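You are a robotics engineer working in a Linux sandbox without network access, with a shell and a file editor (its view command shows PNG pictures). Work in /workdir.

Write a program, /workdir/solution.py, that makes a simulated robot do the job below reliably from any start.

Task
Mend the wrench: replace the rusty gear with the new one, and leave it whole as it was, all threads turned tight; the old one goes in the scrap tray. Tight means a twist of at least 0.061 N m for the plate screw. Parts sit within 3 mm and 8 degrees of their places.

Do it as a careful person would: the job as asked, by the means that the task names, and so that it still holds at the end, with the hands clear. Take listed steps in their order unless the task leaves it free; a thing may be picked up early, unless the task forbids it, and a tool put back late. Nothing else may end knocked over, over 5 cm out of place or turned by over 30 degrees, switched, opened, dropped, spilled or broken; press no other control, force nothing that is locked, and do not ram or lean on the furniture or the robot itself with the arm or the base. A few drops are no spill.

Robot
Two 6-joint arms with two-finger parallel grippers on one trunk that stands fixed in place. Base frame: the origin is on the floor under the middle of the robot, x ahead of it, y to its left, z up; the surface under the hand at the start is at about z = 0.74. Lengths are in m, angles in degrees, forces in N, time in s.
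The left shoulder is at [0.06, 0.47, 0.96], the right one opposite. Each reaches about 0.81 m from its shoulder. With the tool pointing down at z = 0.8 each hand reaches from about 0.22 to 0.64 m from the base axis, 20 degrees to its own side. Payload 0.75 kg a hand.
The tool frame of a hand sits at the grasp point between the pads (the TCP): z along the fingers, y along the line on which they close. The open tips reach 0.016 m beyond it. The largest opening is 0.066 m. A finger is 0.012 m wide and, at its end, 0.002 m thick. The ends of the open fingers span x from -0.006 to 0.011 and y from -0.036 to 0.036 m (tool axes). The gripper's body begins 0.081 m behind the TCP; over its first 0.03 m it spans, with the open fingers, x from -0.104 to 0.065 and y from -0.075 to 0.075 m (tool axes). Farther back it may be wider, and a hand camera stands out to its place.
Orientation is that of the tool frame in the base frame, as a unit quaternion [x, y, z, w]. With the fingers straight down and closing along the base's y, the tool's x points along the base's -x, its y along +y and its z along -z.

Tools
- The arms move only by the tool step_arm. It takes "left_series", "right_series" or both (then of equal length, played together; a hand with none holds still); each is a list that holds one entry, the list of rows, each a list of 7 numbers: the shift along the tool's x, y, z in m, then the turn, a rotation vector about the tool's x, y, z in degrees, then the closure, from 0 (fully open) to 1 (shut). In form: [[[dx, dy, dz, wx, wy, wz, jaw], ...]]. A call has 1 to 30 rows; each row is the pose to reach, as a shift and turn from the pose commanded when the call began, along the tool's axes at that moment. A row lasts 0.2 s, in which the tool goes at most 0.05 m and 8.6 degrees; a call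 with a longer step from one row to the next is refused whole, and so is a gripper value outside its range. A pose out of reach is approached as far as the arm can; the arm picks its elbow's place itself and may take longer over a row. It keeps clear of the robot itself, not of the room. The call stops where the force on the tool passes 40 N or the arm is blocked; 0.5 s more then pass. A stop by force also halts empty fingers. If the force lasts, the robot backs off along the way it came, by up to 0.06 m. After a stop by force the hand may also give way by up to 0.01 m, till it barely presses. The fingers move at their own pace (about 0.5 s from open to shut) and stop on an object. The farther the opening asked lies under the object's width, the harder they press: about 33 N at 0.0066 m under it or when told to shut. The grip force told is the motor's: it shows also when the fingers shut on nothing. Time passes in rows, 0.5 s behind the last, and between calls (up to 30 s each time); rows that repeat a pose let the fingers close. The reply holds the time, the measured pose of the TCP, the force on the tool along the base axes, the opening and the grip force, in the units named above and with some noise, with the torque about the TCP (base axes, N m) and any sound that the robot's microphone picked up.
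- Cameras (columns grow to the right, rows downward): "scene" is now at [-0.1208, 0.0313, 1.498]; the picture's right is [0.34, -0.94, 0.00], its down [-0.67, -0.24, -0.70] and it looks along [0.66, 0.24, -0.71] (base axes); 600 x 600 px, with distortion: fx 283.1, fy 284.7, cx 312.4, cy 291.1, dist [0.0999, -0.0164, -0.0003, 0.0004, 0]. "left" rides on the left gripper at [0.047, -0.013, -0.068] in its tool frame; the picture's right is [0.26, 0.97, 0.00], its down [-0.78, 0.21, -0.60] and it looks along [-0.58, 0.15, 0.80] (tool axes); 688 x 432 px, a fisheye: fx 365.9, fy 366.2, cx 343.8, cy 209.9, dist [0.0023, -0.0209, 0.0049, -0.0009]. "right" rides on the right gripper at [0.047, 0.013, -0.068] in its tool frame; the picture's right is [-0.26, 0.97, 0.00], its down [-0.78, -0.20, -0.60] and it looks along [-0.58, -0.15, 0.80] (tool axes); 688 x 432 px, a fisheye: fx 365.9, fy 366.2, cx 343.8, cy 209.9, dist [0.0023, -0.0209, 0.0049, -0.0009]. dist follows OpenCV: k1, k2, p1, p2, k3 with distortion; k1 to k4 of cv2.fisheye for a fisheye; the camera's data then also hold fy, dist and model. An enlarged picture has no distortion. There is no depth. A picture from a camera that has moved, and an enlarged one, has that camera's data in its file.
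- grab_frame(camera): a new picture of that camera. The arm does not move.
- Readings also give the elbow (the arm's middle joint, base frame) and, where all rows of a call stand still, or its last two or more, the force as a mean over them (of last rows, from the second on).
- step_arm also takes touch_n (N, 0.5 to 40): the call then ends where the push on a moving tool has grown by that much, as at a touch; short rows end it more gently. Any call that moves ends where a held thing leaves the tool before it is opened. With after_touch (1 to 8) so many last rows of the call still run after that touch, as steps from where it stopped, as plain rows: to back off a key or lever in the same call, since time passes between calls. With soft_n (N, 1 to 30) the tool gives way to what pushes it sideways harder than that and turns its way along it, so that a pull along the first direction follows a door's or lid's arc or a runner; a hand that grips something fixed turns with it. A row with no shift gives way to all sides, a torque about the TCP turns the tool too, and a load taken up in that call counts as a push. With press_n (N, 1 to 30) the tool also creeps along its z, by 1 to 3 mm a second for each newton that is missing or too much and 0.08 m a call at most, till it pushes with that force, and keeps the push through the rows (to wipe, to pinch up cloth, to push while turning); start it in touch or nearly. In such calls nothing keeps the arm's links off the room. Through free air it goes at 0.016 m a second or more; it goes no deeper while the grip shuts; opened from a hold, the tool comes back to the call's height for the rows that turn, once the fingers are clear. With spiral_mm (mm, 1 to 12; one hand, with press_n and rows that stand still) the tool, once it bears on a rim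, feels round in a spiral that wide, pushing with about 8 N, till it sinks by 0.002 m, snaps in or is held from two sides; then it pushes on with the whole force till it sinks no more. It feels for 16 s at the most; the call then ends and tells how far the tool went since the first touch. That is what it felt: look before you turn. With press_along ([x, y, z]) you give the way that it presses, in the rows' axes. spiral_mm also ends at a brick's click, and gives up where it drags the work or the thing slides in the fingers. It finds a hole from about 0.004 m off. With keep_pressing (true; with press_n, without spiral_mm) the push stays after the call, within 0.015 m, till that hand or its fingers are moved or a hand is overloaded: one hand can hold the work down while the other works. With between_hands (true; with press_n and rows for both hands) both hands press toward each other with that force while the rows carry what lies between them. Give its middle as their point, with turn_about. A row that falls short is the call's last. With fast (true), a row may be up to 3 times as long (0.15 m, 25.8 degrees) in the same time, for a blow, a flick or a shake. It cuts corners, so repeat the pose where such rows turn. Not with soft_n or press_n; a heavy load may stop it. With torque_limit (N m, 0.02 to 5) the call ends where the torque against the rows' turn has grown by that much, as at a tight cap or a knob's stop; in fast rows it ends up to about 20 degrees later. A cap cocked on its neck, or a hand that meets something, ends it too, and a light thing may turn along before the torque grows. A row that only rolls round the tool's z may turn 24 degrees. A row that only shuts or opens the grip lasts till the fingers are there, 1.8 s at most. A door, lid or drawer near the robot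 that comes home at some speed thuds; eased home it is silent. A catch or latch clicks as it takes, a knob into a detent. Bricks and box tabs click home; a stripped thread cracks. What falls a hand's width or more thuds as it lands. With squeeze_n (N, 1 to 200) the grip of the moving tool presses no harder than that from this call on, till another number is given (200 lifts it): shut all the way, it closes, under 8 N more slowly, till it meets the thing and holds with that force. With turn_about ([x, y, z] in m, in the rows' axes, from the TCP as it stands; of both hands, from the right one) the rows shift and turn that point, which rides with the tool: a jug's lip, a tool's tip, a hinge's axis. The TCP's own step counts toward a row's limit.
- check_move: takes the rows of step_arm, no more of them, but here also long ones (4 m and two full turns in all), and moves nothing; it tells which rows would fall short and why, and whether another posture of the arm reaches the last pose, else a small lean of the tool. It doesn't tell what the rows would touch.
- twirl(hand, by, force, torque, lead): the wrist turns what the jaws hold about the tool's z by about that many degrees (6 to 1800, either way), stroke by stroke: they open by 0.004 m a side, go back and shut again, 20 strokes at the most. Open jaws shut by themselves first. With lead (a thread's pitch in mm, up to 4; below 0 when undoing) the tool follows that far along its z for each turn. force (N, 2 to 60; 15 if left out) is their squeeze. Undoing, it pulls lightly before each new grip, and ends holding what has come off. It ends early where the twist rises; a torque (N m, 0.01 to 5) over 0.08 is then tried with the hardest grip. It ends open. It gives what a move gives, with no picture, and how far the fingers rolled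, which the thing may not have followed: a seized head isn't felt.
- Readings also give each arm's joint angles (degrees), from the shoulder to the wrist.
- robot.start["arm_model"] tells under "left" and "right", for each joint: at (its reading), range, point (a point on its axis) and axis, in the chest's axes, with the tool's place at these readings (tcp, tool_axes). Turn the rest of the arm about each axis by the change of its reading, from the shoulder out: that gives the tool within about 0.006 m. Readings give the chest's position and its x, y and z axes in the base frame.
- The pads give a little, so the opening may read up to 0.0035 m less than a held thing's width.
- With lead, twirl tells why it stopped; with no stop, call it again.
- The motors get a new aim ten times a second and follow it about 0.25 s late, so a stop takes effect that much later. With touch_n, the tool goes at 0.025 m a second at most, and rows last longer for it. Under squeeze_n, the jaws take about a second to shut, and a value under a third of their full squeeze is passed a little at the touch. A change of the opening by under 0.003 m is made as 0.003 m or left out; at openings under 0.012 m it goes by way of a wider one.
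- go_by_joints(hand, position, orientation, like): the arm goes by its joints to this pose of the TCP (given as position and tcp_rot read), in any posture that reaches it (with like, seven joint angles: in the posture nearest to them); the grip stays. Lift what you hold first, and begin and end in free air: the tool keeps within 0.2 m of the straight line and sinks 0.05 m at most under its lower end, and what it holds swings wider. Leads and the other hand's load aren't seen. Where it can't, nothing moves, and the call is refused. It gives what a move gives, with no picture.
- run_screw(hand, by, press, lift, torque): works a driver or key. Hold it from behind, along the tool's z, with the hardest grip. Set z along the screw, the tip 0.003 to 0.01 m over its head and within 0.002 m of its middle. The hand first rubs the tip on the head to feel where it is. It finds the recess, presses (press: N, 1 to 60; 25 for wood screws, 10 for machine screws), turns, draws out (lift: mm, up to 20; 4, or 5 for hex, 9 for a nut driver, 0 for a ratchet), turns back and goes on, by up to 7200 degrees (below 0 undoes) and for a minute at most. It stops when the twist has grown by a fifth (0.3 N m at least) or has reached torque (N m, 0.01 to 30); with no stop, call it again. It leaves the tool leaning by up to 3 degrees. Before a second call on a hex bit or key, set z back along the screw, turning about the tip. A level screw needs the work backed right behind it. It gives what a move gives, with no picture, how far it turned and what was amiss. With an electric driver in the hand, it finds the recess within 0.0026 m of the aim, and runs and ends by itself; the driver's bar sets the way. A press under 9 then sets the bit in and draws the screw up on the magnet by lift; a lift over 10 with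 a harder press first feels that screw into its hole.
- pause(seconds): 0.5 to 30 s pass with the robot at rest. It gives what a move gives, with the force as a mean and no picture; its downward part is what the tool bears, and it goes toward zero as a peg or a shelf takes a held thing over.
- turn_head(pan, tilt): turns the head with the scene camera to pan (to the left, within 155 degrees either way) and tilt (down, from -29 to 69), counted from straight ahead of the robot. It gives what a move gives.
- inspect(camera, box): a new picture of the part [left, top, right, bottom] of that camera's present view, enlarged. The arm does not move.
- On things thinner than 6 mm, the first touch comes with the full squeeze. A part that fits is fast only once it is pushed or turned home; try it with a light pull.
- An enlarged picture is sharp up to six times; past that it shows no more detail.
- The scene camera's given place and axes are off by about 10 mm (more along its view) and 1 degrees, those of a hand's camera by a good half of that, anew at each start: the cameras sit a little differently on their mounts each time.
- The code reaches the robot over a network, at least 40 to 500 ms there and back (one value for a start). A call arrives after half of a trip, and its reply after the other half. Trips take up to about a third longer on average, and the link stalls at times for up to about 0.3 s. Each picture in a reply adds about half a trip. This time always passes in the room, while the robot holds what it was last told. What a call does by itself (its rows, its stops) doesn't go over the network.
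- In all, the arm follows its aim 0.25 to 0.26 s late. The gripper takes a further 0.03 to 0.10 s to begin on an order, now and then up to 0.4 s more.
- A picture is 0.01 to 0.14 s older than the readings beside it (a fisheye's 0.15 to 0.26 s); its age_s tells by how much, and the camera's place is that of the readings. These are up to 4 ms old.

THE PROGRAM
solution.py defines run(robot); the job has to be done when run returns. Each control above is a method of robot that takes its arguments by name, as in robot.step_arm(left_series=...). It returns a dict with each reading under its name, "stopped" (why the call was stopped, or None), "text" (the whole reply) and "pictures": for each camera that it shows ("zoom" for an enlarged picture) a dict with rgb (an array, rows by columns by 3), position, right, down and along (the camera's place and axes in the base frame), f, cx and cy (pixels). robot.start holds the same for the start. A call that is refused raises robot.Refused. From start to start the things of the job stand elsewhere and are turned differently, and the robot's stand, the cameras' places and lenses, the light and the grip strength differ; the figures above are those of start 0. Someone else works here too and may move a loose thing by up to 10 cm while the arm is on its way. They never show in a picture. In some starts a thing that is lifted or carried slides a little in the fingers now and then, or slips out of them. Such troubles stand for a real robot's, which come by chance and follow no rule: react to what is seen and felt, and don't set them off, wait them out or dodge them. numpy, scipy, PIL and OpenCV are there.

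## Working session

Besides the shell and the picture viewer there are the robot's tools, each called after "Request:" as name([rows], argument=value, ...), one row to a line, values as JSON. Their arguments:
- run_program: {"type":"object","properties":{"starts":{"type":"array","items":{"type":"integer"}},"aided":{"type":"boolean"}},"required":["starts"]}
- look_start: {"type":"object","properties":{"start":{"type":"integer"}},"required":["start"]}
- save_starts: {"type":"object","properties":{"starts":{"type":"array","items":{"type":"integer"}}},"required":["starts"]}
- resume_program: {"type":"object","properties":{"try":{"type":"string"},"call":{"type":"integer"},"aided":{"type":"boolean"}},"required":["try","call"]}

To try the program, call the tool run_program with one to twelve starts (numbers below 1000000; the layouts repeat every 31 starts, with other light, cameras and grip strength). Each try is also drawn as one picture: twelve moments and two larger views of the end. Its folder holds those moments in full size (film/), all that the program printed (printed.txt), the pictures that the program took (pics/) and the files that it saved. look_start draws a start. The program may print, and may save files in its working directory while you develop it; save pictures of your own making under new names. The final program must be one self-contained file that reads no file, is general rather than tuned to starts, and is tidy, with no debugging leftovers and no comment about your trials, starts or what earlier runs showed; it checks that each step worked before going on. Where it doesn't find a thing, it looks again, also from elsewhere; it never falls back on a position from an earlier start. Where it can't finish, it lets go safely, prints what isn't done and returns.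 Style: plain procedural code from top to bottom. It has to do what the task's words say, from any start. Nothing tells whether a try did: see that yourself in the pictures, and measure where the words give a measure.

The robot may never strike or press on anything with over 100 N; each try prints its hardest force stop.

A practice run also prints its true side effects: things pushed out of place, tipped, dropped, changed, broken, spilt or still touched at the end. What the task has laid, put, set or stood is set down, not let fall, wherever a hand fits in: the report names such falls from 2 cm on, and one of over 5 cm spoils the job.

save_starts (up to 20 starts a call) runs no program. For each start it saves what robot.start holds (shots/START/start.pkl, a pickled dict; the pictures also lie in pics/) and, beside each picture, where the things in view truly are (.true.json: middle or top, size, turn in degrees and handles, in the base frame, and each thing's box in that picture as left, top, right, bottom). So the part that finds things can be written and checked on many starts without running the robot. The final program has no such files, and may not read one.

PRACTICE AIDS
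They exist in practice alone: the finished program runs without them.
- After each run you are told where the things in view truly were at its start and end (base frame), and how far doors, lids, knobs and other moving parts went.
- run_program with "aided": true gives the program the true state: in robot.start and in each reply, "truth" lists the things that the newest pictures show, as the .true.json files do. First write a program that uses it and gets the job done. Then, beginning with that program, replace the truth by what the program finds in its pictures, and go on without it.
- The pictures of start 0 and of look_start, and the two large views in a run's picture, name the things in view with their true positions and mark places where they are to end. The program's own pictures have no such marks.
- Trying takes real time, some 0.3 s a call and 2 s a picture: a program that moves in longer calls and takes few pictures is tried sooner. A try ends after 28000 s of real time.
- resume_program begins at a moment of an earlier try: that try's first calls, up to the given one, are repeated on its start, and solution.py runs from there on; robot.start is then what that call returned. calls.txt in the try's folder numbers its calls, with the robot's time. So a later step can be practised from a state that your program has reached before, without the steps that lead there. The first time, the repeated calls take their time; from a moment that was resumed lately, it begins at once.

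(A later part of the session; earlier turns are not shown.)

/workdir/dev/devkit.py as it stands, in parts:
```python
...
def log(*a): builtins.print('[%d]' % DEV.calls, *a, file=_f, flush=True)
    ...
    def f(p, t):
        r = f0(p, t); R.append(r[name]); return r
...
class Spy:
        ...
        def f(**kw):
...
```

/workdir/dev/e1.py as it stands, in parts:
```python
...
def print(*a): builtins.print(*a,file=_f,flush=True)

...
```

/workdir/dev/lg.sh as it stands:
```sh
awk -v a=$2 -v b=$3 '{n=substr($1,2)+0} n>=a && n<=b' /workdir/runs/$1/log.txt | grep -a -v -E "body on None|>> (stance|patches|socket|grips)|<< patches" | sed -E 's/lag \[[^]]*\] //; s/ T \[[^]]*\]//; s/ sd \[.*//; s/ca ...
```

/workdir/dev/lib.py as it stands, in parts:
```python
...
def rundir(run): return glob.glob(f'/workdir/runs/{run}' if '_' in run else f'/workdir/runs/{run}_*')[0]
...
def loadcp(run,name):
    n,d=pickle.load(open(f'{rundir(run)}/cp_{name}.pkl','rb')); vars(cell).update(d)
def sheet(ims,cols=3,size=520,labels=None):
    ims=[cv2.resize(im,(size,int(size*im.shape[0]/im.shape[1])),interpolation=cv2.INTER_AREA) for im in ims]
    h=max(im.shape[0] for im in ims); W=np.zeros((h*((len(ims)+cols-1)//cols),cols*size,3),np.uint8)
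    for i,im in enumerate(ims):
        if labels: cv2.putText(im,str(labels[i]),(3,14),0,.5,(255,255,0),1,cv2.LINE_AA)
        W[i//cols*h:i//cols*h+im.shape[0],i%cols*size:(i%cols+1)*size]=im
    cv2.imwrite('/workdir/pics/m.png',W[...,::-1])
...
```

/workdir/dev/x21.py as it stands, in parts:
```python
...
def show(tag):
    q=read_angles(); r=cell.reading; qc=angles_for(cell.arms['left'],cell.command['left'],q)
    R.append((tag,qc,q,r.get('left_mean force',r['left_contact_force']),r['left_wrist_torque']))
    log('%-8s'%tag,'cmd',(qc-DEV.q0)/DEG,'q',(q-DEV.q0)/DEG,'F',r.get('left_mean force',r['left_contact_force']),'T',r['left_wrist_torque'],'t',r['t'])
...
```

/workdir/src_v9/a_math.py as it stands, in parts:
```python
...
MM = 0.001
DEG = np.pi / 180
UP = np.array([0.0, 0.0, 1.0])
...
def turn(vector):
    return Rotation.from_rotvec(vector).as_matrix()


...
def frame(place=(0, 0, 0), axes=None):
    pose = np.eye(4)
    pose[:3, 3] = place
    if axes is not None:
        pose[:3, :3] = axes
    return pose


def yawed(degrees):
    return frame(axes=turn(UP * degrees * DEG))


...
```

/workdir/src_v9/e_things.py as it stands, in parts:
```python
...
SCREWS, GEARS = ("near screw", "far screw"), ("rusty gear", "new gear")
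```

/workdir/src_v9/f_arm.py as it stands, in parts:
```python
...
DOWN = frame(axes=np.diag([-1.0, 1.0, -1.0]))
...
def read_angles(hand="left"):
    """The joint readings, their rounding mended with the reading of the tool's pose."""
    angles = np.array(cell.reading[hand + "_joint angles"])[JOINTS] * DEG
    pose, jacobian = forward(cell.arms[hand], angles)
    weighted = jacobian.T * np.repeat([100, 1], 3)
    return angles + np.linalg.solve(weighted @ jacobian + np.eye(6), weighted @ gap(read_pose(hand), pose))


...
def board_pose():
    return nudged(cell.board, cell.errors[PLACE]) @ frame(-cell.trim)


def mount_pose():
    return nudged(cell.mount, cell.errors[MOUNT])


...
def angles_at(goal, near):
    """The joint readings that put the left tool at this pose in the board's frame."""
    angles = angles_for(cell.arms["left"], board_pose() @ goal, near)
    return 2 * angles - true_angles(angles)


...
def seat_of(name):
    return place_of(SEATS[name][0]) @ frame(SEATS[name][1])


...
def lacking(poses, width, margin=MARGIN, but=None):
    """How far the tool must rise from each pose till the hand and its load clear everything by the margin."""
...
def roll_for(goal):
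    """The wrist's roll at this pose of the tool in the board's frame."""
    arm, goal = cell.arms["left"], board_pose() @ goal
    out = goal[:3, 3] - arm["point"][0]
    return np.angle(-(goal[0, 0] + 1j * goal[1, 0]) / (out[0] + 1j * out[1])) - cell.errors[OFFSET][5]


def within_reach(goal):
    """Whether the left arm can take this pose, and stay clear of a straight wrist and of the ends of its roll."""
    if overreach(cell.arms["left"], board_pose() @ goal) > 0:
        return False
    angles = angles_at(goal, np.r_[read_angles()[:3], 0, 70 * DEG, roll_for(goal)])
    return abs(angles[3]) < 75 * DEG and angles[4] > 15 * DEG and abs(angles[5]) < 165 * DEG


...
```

View /workdir/pics/m.png

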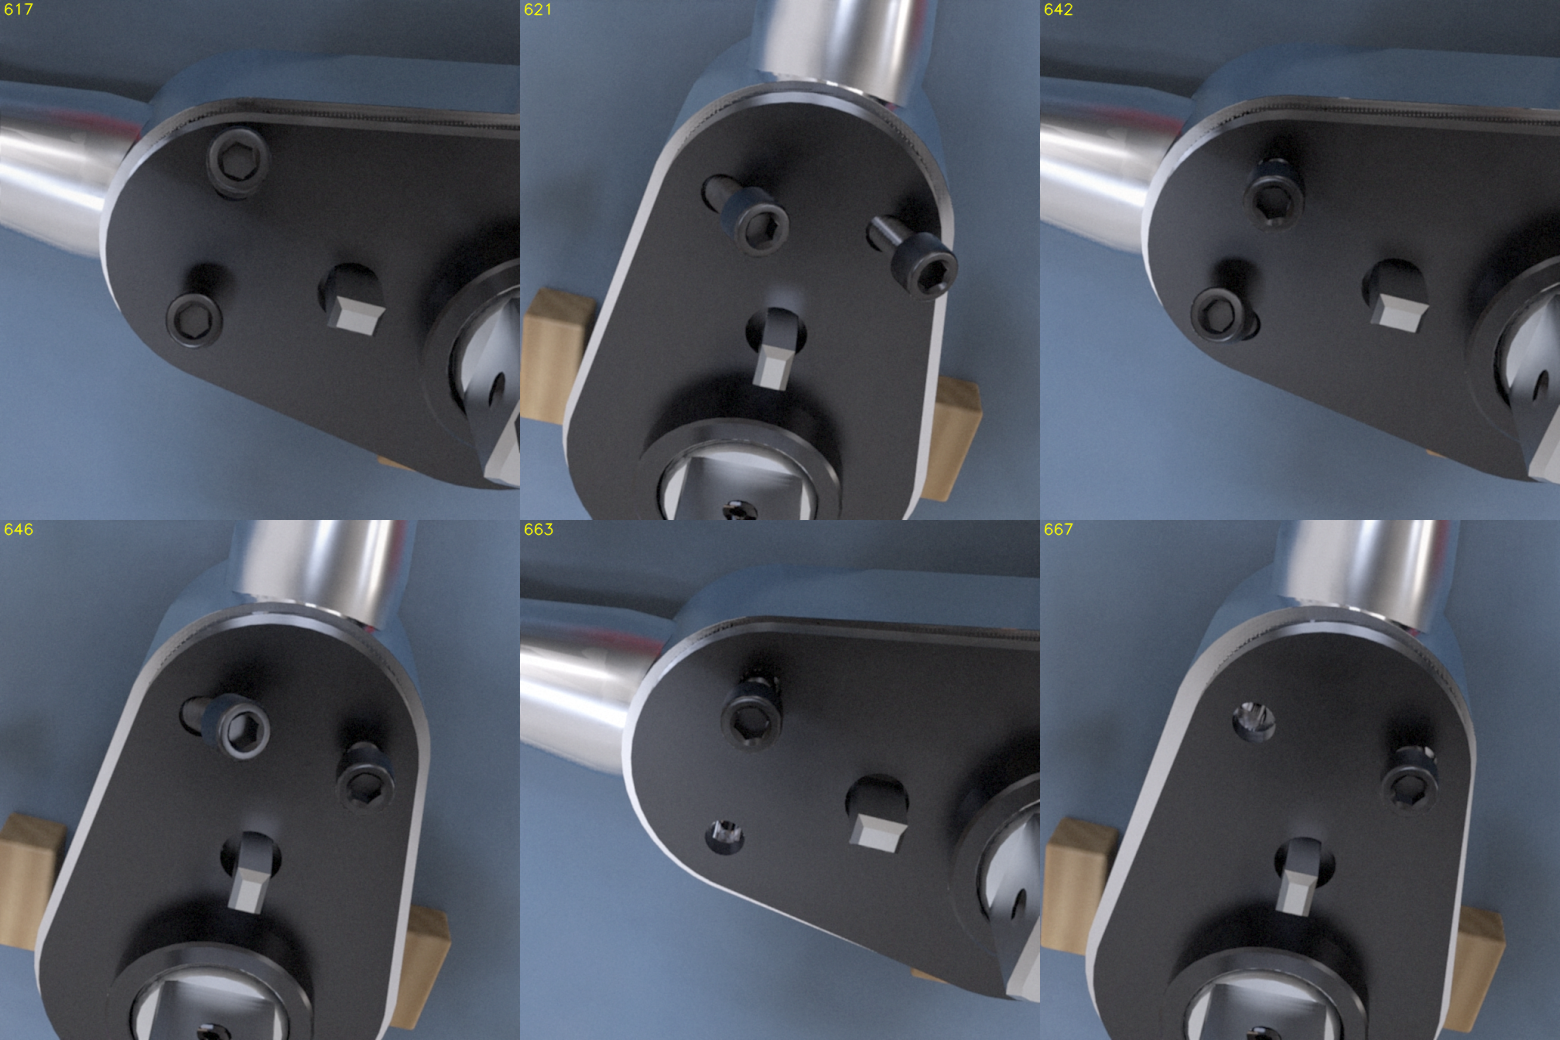

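```bash
cd /workdir; python3 dev/sm.py 042_start75 330 470 | cut -c1-2500; echo; python3 dev/sm.py 042_start77 330 480 | cut -c1-2500; echo;  python3 dev/sm.py 042_start74 330 490 | cut -c1-3000; sh dev/lg.sh 042_start75 352 364 170 | tail -22;  sh dev/lg.sh 042_start77 364 370 170 | tail -14; sh dev/lg.sh 042_start74 353 359 170 | tail -14; tail -1 runs/042_start75/log.txt
```

```text
 near<8.6,-1.0,-1.2;74%> far<8.6,1.1,2.0;81%> tray<75,215;99%> NEW<-78,59;92%> [360]park(plate) STOP[slip] [363]take(plate) tray<75,215;100%> NEW<-78,59;92%> plate?<-46,120;9%> plate?<-41,49;18%> plate?<-46,120;5%> plate?<-44,86;16%> plate?<-47,124;7%> plate?<-38,97;14%> plate<-38,98,18,-32,21,-30;93%> !take [410]park(plate) hand<-2.1,-24,-1.8,-0.6> hand<-2.1,-24,-2.9,1.9> [423]release(plate) [426]take(plate) tray<75,215;100%> NEW<-78,59;92%> plate<-86,225;90%> [455]park(plate) hand<-1.7,-21,-0.1,-0.1> [465]release(plate) =plate t782.4
 [468]take(OLD)

 near<8.8,-1.3,0.9;65%> far<8.7,-1.6,2.0;72%> tray<75,215;92%> NEW<90,-40;94%> [366]park(plate) STOP[slip] [369]take(plate) tray<75,215;88%> NEW<90,-40;90%> plate?<-60,118;10%> plate?<-50,102;38%> plate?<-58,118;11%> plate? plate?<-61,117;10%> plate?<-34,108;7%> plate?<0.3,3.1,27,3.5,-1.6,0.1;83%> plate?<-60,118;10%> plate?<-54,89;18%> plate?<-59,117;12%> plate? plate?<-61,117;10%> plate?<-35,112;6%> plate?<0.6,3.1,27,3.5,-1.9,-15;96%> plate?<-63,118;16%> plate? plate?<-60,116;0%> plate?<-176,-8.4;7%> plate?<-60,116;0%> plate? plate?<-238,33,49,9.2,-90,-8.8;44%> plate?<-60,118;8%> plate? plate?<-58,119;16%> plate?<-59,121;10%> plate?<-59,119;13%> plate?<-49,115;15%> plate<-1.2,2.4,29,-0.7,-0.4,-3.6;63%> tray<75,215;92%> NEW<90,-40;93%> plate?<-1.7,1.2;38%> plate? plate?<0.9,2.2;46%> plate?

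 near<9.0,-0.8,1.6;65%> far<9.0,-2.6,1.5;71%> tray<75,215;91%> NEW<91,7.0;87%> STOP[slip] [358]take(plate) tray<75,215;89%> NEW<91,7.0;89%> plate?<-0.2,-0.3;0%> plate?<7.9,-37;40%> plate?<-0.2,-0.3;0%> plate?<-4.8,-2.4;35%> plate?<-0.2,-0.3;0%> plate? plate?<-5.2,1.2,22,-12,164,-20;43%> plate?<-0.2,-0.3;0%> plate? plate?<-0.2,-0.3;0%> plate? plate?<-0.2,-0.3;0%> plate? plate?<5.2,-18,24,17,132,-9.5;35%> plate?<-0.2,-0.3;0%> plate? plate?<-0.2,-0.3;0%> plate?<-175,-87;9%> plate?<-0.2,-0.3;0%> plate? plate?<0.5,0.5,28,0.0,0.0,-15;0%> plate?<-0.2,-0.3;0%> plate?<-6.0,-3.5;10%> plate?<-0.2,-0.3;0%> plate? plate?<-0.2,-0.3;0%> plate? plate?<3.9,3.3,48,-9.6,-179,-13;30%> plate?<-0.2,-0.3;0%> plate?<-3.9,-11;10%> plate?<-0.2,-0.3;0%> plate? plate?<-0.2,-0.3;0%> plate? plate<-0.1,0.5,52,19,1.3,-0.2;91%> [472]park(plate) hand<-3.0,-22,0.0,1.0> [483]release(plate) =plate t824.5
 [486]take(OLD)
[352] steer miss [ 1.2 -0.8 2. ] tool [ -1.59 -1.63 48.05 0.34 0.48 -90.6 ] F [-10.4, 9.99, 2.43] w 0.0459 0.1
[353] steer miss [-0.4 -0.5 2. ] tool [ -0.09 -1.9 47.99 0.23 0.07 -90.3 ] F [-3.64, 4.04, 1.83] w 0.0459 0.1
[354] steer miss [ 0.1 0.4 -0.1] tool [ -0.57 -2.8 48.11 0.02 0.17 -90.2 ] F [5.69, -5.33, -3.32] w 0.0459 0.0
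[355] set_jaws tool [ -1.22 -2.2 48.07 0.11 0.06 -90.2 ] F [6.53, -5.71, -0.88] w 0.0342 33.2
[355] >> draw_off plate False 
[356] steer miss [-0. -0.6 30.9] tool [ -1.19 -1.66 50.98 0.2 0.07 -90.2 ] F [6.16, -5.16, -4.54] w 0.0342 33.1
[357] steer miss [-1.4 1. 20.2] tool [ 0.02 -2.98 61.73 -0.38 -0.46 -90.2 ] F [11.12, -10.51, -5.35] w 0.0342 33.0
[358] steer miss [-0.3 -0.1 12.1] tool [ -1.07 -1.94 69.81 -0.24 -0.32 -90.2 ] F [8.29, -7.73, -5.5] w 0.0342 33.1
[359] steer miss [ 0.9 -1.4 6.6] tool [ -2.17 -0.76 75.33 -0.03 -0.17 -90.2 ] F [3.82, -2.78, -6.35] w 0.0342 33.2
[360] steer miss [ 0.6 -0. -0.9] tool [ -1.99 -1.95 82.82 -0.47 -0.32 -90.1 ] F [3.11, -2.77, -5.9] w 0.0342 32.8
[360] << draw_off True
[360] << take True
[360] >> park plate 
[360] << stance [-87. 225. 0. -0. -0. -90.]
[361] follow miss [ 1. -0.8 -0.5] tool [ -2.93 -1.18 94.42 -0.36 -0.22 -90.2 ] F [0.2, -1.0, -7.0] w 0.0342 33.2
[362] step_arm STOP stopped in row 12 (left hand): the held thing left the tool; the commanded pose is now the measured one []
[363] follow miss [-0.1 0.2 0.4] tool [ -47.95 118.5 172.12 -0.72 -0.15 -137.6 ] F [0.4, -1.1, -3.7] w 0.0 25.7
[363] >> take plate 
[363] >> find tray {'sides': 1}
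[363] >> make_out tray 1 
[364] steer miss [ 0.3 -0.6 6.6] tool [ -0.46 -0.76 75.51 -0.3 -0.56 -90.1 ] F [6.31, -7.33, -5.71] w 0.0343 33.0
[365] steer miss [ 1.3 -1.8 1.9] tool [ -1.35 0.29 80.23 0.1 -0.18 -90.1 ] F [0.48, -0.75, -6.8] w 0.0343 33.0
[366] steer miss [ 0.9 -0.6 -3.2] tool [ -1.05 -0.81 85.38 -0.32 -0.43 -90.2 ] F [0.58, -1.62, -6.51] w 0.0343 32.6
[366] << draw_off True
[366] << take True
[366] >> park plate 
[366] << stance [-80. 148. 8. 0. 0. 0.]
[367] follow miss [ 0.8 -0.9 -0. ] tool [ -1.81 0.09 94.91 -0.29 -0.4 -90.1 ] F [-0.6, -0.3, -6.8] w 0.0343 32.9
[368] step_arm STOP stopped in row 12 (left hand): the held thing left the tool; the commanded pose is now the measured one []
[369] follow miss [ 0.9 -1.1 -1.4] tool [-61.59 115.04 128.54 -0.26 -0.56 -90.3 ] F [0.0, -0.9, -5.2] w 0.0 22.5
[369] >> take plate 
[369] >> find tray {'sides': 1}
[369] >> make_out tray 1 
[370] follow miss [2.1 0. 5.1] tool [ 58.5 215.35 134.85 -0.23 0.93 0.5 ] F [-8.9, 3.5, -0.3] w 0.066 0.1
[353] steer miss [-0.2 -0.8 28.2] tool [ -0.17 -1.41 53.76 0.11 -0.38 -90. ] F [5.82, -7.5, -5.55] w 0.0342 33.1
[354] steer miss [-0.5 -0.1 20.5] tool [ 0.06 -1.92 61.48 -0.31 -0.55 -89.8 ] F [7.04, -8.62, -5.47] w 0.0342 32.5
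[355] steer miss [ 0.6 -1.3 14.8] tool [ -0.92 -0.84 67.17 -0.03 -0.28 -89.8 ] F [1.81, -2.06, -6.99] w 0.0342 33.2
[356] steer miss [-1.1 0.5 5.5] tool [ 0.59 -2.45 76.43 -0.54 -0.78 -89.9 ] F [4.86, -6.31, -5.37] w 0.0342 32.9
[357] step_arm STOP stopped in row 3 (left hand): the held thing left the tool; the commanded pose is now the measured one []
[358] follow miss [ 0.6 -0.6 1.5] tool [ -1.02 -1.83 156.49 -0.56 -0.6 -89.8 ] F [0.4, -1.2, -4.4] w 0.0 22.6
[358] >> take plate 
[358] >> find tray {'sides': 1}
[358] >> make_out tray 1 
[359] follow miss [0.3 1.1 0.8] tool [ 59.96 214.5 139.15 -0.99 0.03 0.2 ] F [6.7, -3.5, -2.6] w 0.0661 0.0
[697]    truth ratchet pawl (0 -29 6) y0 t0; gear (0 1 6) y0 t0; plate (0 -18 28) y0 t0; plate screw (12 -51 23) y-122 t24; lever (-69 -79 0) y0 t0; rusty gear (74 216 4) y90 t0; wrench body (0 -118 0) y0 t0; scrap tray (75 215 0) y0 t0
```

```bash
cd /workdir; for r in 74 75 77; do ls runs/042_start$r | grep pic_ | sed 's/pic_0//; s/.pkl//' | awk '$1>350 && $1<470' | tr '\n' ' '; echo; done
```

```text
362 366 370 374 378 383 387 391 395 400 404 408 412 417 421 425 429 433 438 442 446 450 454 459 464 
368 372 376 380 384 389 394 415 418 432 436 440 444 449 460 
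352 373 377 381 385 389 394 398 402 406 411 415 419 423 428 432 436 440 444 449 455 460 464 468 
```

```bash
cd /workdir; cat > dev/show.py <<'E'
exec(open('/workdir/dev/lib.py').read())
# show.py cols size run:n[:k] ...
ims=[];L=[]
for a in sys.argv[3:]:
    r,n,*k=a.split(':'); P=pickle.load(open(f'{rundir(r)}/pic_{int(n):04d}.pkl','rb'))
    ims.append((255*(P[int(k[0]) if k else -1]['rgb']/255.)**.7).astype(np.uint8)); L.append(a)
sheet(ims,int(sys.argv[1]),int(sys.argv[2]),L)
E
python3 dev/show.py 4 390 042_start75:374 042_start75:378 042_start75:383 042_start75:387 042_start77:380 042_start77:384 042_start77:389 042_start77:394 042_start74:373 042_start74:377 042_start74:381 042_start74:385
```

```text
Traceback (most recent call last):
  File "/workdir/dev/show.py", line 5, in <module>
    r,n,*k=a.split(':'); P=pickle.load(open(f'{rundir(r)}/pic_{int(n):04d}.pkl','rb'))
                                       ~~~~^^^^^^^^^^^^^^^^^^^^^^^^^^^^^^^^^^^^^^^^^^
FileNotFoundError: [Errno 2] No such file or directory: '/workdir/runs/042_start75/pic_0374.pkl'
```

View /workdir/pics/m.png

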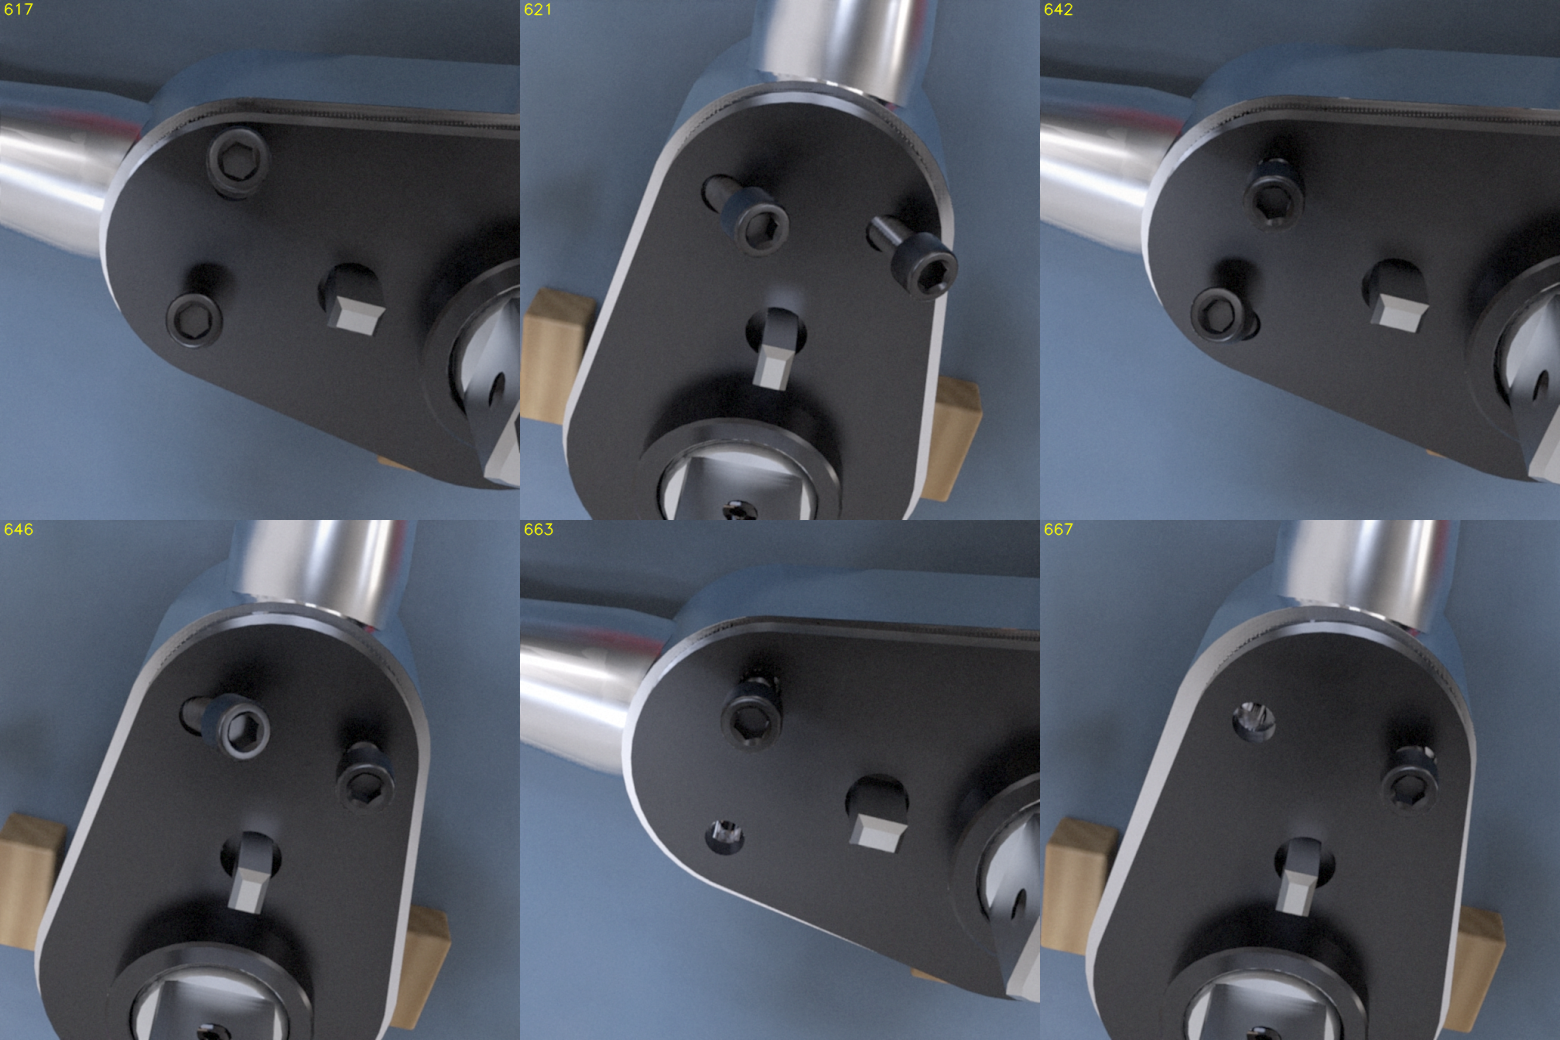

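```bash
cd /workdir; python3 dev/show.py 4 350 042_start75:376 042_start75:380 042_start75:384 042_start75:389 042_start77:381 042_start77:385 042_start77:389 042_start77:394 042_start74:370 042_start74:374 042_start74:378 042_start74:383 && echo ok
```

```text
ok
```

View /workdir/pics/m.png

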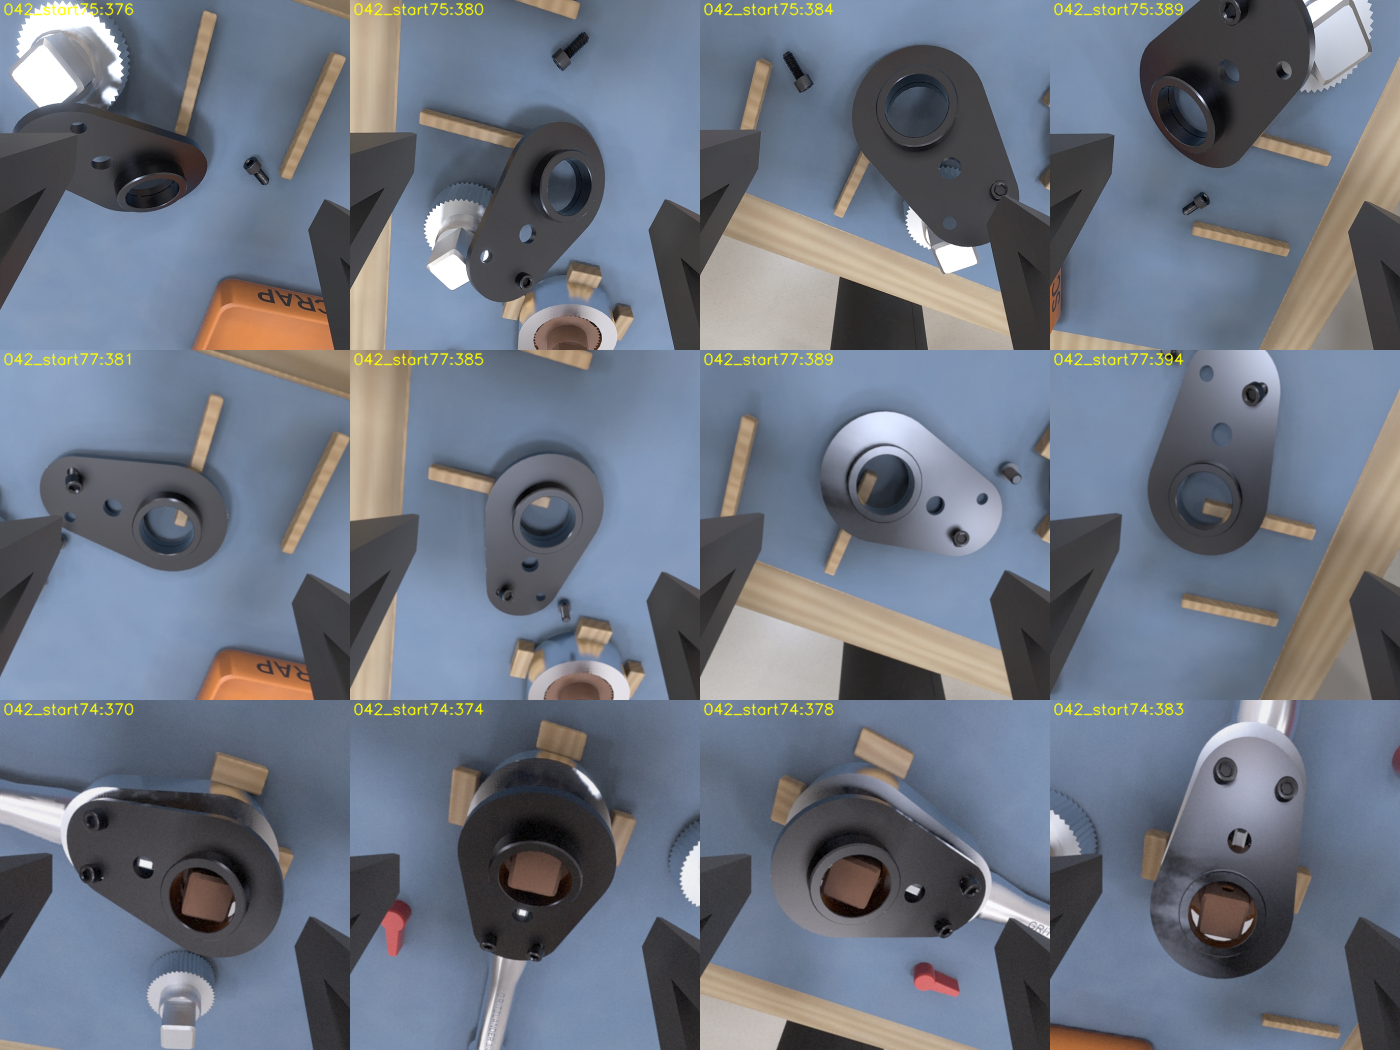

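```bash
cd /workdir; ls runs | sed 's/_start.*//' | uniq -c | tr '\n' ' '; echo; for d in runs/*; do [ -f $d/log.txt ] || continue; n=$(grep -a -c "held thing left" $d/log.txt); s=$(grep -a -c "SLIP" $d/log.txt); if [ $n -gt 0 ] && [ $s -eq 0 ]; then python3 - $d <<'E'
import sys,re
L=open(sys.argv[1]+'/log.txt',errors='ignore').read().split('\n'); cur='';out=[]
for i,l in enumerate(L):
    m=re.search(r'>> (take|stroke|twist_borne) (\w+)',l)
    if m: cur=m[1]+' '+m[2]
    if 'held thing left' in l and cur.startswith('take'): out.append(l.split()[0]+cur[5:])
if out: print(sys.argv[1],out)
E
fi; done; for b in 030 031 032 033 034 035 036 037 038 040 042; do echo -n "$b: "; for d in runs/${b}_*; do echo -n "$(grep -a -c '>> stand_up' $d/log.txt) "; done; echo; done
```

```text
      1 003       1 004       3 005       3 006       1 007       1 008       1 009       1 010       1 011       1 012       1 013       1 014       1 015       1 016       1 017       1 018       1 019       1 020       2 021       1 022       3 023       1 024       1 025       2 026       2 027       4 028       1 029       6 030       4 031       4 032       2 033       2 034       1 035       1 036       1 037       6 038       8 039      12 040      12 041      12 042 
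runs/030_start1 ['[54]lever']
runs/030_start2 ['[57]lever', '[552]rusty']
runs/030_start3 ['[469]plate']
runs/038_start10 ['[520]new']
runs/040_start18 ['[510]plate']
030: 0 0 0 0 0 0 
031: 0 0 0 0 
032: 0 0 1 0 
033: 0 0 
034: 0 1 
035: 0 
036: 0 
037: 0 
038: 0 0 2 0 0 4 
040: 0 3 1 1 0 1 0 0 0 1 0 0 
042: 3 2 4 0 0 0 1 0 0 0 1 0 
```

```bash
cd /workdir; cat > dev/t71.py <<'E'
import glob,re,numpy as np
np.set_printoptions(precision=1,suppress=True,linewidth=200)
def v(l): return np.array([float(x) for x in re.findall(r'\[([^\]]*)\]',l)[1].split()])
for d in sorted(glob.glob('/workdir/runs/038_*')+glob.glob('/workdir/runs/040_*')+glob.glob('/workdir/runs/042_*')):
    L=open(d+'/log.txt',errors='ignore').read().split('\n')
    I=[i for i,l in enumerate(L) if '>> seat plate' in l]
    if not I: continue
    L=L[I[-1]:]; out=d[-11:]
    P=v(next(l for l in L if 'plate on body' in l)); pl=P[:2]+np.array([50*P[5]*np.pi/180,0]); out+=' plate@holes %s'%pl
    for s,h in (('near',[-12,-50]),('far',[12,-50])):
        a=v(next(l for l in L if s+' screw on plate' in l))[:2]-h
        l=next(l for l in L if 'identify '+s in l); b=np.array([float(x) for x in re.findall(r'\[([^\]]*)\]',l)[-1].split()])
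        out+=' | hang %s -> %s %s'%(a,b[:3]-[*h,0],'PERCH' if np.hypot(*b[3:5])>12 else '')
    print(out)
E
python3 dev/t71.py
```

```text
/038_start1 plate@holes [0.6 0.3] | hang [ 0.9 -0.9] -> [-0.3  0.2  8.9]  | hang [ 0.9 -0.5] -> [-0.3  0.2  8.9] 
038_start10 plate@holes [ 0.9 -0.8] | hang [-0.   0.1] -> [-0.8  0.3  8.8]  | hang [0.1 0. ] -> [-0.5  0.4  8.5] 
038_start13 plate@holes [ 0.5 -0.3] | hang [ 0.8 -0.8] -> [-4.5  1.9 10. ] PERCH | hang [ 0.9 -0.7] -> [-4.4  1.2 11.7] PERCH
038_start14 plate@holes [-0.1 -0.7] | hang [ 0.7 -0.7] -> [0.4 0.1 8.8]  | hang [ 0.7 -0.8] -> [0.6 0.5 8.8] 
/038_start2 plate@holes [ 0.2 -0.7] | hang [-0.2 -0.3] -> [-0.1  0.5  8.8]  | hang [-0.1 -0.4] -> [0.1 0.7 8.7] 
/038_start6 plate@holes [ 0.5 -1. ] | hang [ 0.5 -1. ] -> [0.8 4.  8.7] PERCH | hang [ 0.6 -1. ] -> [-1.7  5.8  9.6] PERCH
040_start11 plate@holes [ 0.5 -0.8] | hang [ 0.2 -1. ] -> [0.2 0.1 9.1]  | hang [ 0.4 -0.7] -> [0.3 0.3 9. ] 
040_start12 plate@holes [-0.7  0.1] | hang [ 0.8 -0.8] -> [ 5.5 -2.4 10.4] PERCH | hang [ 0.9 -0.9] -> [1.1 0.2 8.8] 
040_start15 plate@holes [ 0.8 -1.1] | hang [ 1.1 -0.6] -> [-1.7  0.7  8.9]  | hang [ 1.1 -0.7] -> [-5.5  2.3 10. ] PERCH
040_start16 plate@holes [ 0.7 -0.9] | hang [ 0.1 -1. ] -> [ 2.1  5.3 10.2] PERCH | hang [ 0.1 -0.9] -> [-0.4  0.8  8.6] 
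040_start17 plate@holes [ 0.2 -0.7] | hang [ 0.5 -1.2] -> [0.1 0.4 8.9]  | hang [ 0.5 -1.1] -> [-1.1 -2.8  8.4] PERCH
040_start18 plate@holes [ 0.4 -0.4] | hang [ 0.8 -0.3] -> [-0.1  0.1  8.8]  | hang [ 0.5 -1. ] -> [ 5.8  0.6 10.7] PERCH
040_start19 plate@holes [-0.1 -0.1] | hang [ 0.6 -0.5] -> [ 0.4 -0.4  8.9]  | hang [ 0.3 -1.1] -> [0.5 0.4 8.8] 
/040_start3 plate@holes [ 0.9 -0.4] | hang [-0.5 -0.8] -> [-0.5  0.   8.8]  | hang [-0.1 -0.8] -> [-0.5  0.1  8.8] 
/040_start4 plate@holes [ 0.6 -0.5] | hang [ 0.8 -0.7] -> [-0.3  0.4  8.8]  | hang [ 0.8 -0.7] -> [-0.4  0.5  8.7] 
/040_start5 plate@holes [ 0.6 -0.6] | hang [ 0.6 -1. ] -> [-0.2 -0.4  8.7]  | hang [ 0.7 -0.9] -> [2.3 3.8 9.8] PERCH
/040_start7 plate@holes [ 0.7 -1. ] | hang [ 0.6 -0.9] -> [-0.7  0.2  8.9]  | hang [ 0.7 -0.8] -> [-0.3  0.4  8.9] 
/040_start8 plate@holes [ 0.8 -1.1] | hang [ 0.2 -0.1] -> [ 0.1 -0.3  8.9]  | hang [ 0.5 -0.1] -> [-0.1 -0.3  9. ] 
042_start70 plate@holes [ 0.2 -0.6] | hang [ 0.4 -0.6] -> [ 4.9 -2.4 10.9] PERCH | hang [ 0.7 -0.9] -> [0.2 0.3 8.8] 
042_start71 plate@holes [ 0.8 -0.7] | hang [ 1.1 -0.7] -> [-4.2 -0.3 10.1] PERCH | hang [ 1.1 -0.5] -> [-4.1 -0.8 10.3] PERCH
042_start72 plate@holes [ 0.7 -0.6] | hang [-0.1 -0.7] -> [-1.9  4.8 10.2] PERCH | hang [ 0.2 -1. ] -> [-1.7  5.1  9.8] PERCH
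042_start73 plate@holes [ 0.5 -0.2] | hang [ 0.9 -0.2] -> [-0.2 -0.   8.9]  | hang [ 1.1 -0.3] -> [-0.2  0.   8.8] 
042_start74 plate@holes [ 1.2 -0.5] | hang [ 0.1 -1. ] -> [ 2.9 -0.2  8.1] PERCH | hang [-0.1 -1.3] -> [-1.  -0.1  8.6] 
042_start75 plate@holes [ 0.4 -0.6] | hang [-0.9 -1. ] -> [-3.2  0.4  8.7] PERCH | hang [-0.1  0.9] -> [ 0.8 -3.   8. ] PERCH
042_start76 plate@holes [ 0.7 -0.4] | hang [ 1.  -0.6] -> [-0.3  0.2  9. ]  | hang [ 0.8 -0.9] -> [ 1.8 -4.1 10.1] PERCH
042_start78 plate@holes [ 0.2 -0.4] | hang [ 1.  -0.6] -> [-0.2  0.   8.9]  | hang [ 1.  -0.4] -> [-0.   0.6  8.9] 
042_start79 plate@holes [0.6 0. ] | hang [ 0.6 -1. ] -> [-0.5  0.4  8.9]  | hang [ 0.6 -1. ] -> [-0.4  0.7  8.9] 
042_start80 plate@holes [ 0.3 -0.1] | hang [ 0.7 -0.7] -> [-3.1  2.5 10.1] PERCH | hang [ 0.8 -0.7] -> [0.1 0.1 8.8] 
042_start81 plate@holes [ 0.7 -0.4] | hang [ 0.6 -0.5] -> [-0.1 -0.2  9.1]  | hang [ 0.4 -0.6] -> [-0.1 -0.   9.1] 
```

```bash
cd /workdir; cat dev/ed.py; cat > dev/t72.py <<'E'
exec(open('/workdir/dev/lib.py').read())
for run in ('042_start70','042_start71','042_start75'):
    loadcp(run,'covered'); print(run, board_pose()[:2,3])
    for tau in (42,51):
      for name in SCREWS:
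        s=''
        for yaw in range(-180,180,20):
            tool=seat_of(name)@frame(UP*8*MM)@yawed(yaw)@DOWN@frame(axes=turn([0,-tau*DEG,0]))@frame(-np.array([.2,0,13.2])*MM)
            ok=within_reach(tool); lack=lacking([tool],19*MM,0,name)[0]
            q=angles_at(tool, np.r_[read_angles()[:3], 0, 70 * DEG, roll_for(tool)])/DEG
            if ok: s+=' %d:%.0f(%.0f,%.0f,%.0f)'%(yaw,lack/MM,*q[3:])
        print(tau,name[:4],'camz %.0f'%((tool@mount_pose())[2,3]/MM),s)
E
python3 dev/t72.py
```

```text
def sub(path, a, b):
    s=open(path).read(); assert s.count(a)==1, (path, a, s.count(a)); open(path,'w').write(s.replace(a,b))
def between(path, a, b, new):
    s=open(path).read(); i=s.index(a); j=s.index(b,i) if b else len(s); open(path,'w').write(s[:i]+new+s[j:])
A,B,C,D,E,F,G,H,I=['/workdir/src/'+n+'.py' for n in 'a_math b_shape c_fit d_kin e_things f_arm g_eye h_job i_run'.split()]
042_start70 [0.37 0.09]
42 near camz 68  -160:-0(38,94,-122) -140:3(45,75,-116) -120:-0(54,57,-111) -100:-0(67,40,-108) -20:-0(-71,32,111) 0:-0(-56,49,113) 20:-0(-46,67,117) 40:-0(-37,86,123)
42 far  camz 68  -140:-0(44,79,-115) -120:3(52,60,-109) -100:0(64,42,-105) -20:-0(-70,31,107) 0:-0(-56,48,110) 20:-0(-46,67,115) 40:-0(-38,86,120)
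51 near camz 54  -160:0(45,102,-121) -140:12(52,80,-121) -120:0(64,61,-121) 0:0(-68,54,125) 20:0(-54,72,124) 40:0(-44,92,125)
51 far  camz 54  -140:0(51,84,-118) -120:12(62,64,-118) 0:0(-69,52,123) 20:0(-54,71,122) 40:0(-45,92,122)
042_start71 [0.41 0.09]
42 near camz 70  -140:3(40,78,-116) -120:-0(48,59,-111) -100:-0(59,40,-107) -80:-0(73,22,-103) -20:-0(-71,27,100) 0:-0(-58,45,104) 20:-0(-48,63,109) 40:-0(-41,84,114)
42 far  camz 70  -140:-0(40,83,-114) -120:3(47,62,-109) -100:0(56,43,-104) -80:-0(68,24,-99) -20:-0(-69,25,96) 0:-0(-57,44,101) 20:-0(-48,63,106) 40:-0(-41,85,111)
51 near camz 56  -140:12(48,83,-119) -120:0(58,62,-120) -100:0(74,44,-122) 0:0(-72,48,118) 20:0(-57,67,116) 40:0(-48,89,116)
51 far  camz 56  -140:0(47,88,-115) -120:12(56,65,-117) -100:2(71,46,-119) 0:0(-72,47,115) 20:0(-58,66,113) 40:0(-49,90,112)
042_start75 [0.47 0.1 ]
42 near camz 76  -120:-0(45,67,-104) -100:-0(53,47,-98) -80:-0(62,28,-91) -20:-0(-65,24,92) 0:-0(-56,43,100) 20:-0(-48,63,105)
42 far  camz 76  -120:3(43,72,-101) -100:0(50,50,-95) -80:-0(58,31,-87) -20:-0(-61,24,86) 0:-0(-55,43,96) 20:-0(-47,63,102)
51 near camz 61  -120:0(54,70,-110) -100:0(67,49,-111) 0:0(-71,45,115) 20:0(-58,66,113)
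51 far  camz 61  -120:12(52,74,-106) -100:0(63,52,-108) 0:0(-71,44,111) 20:0(-57,65,110)
```

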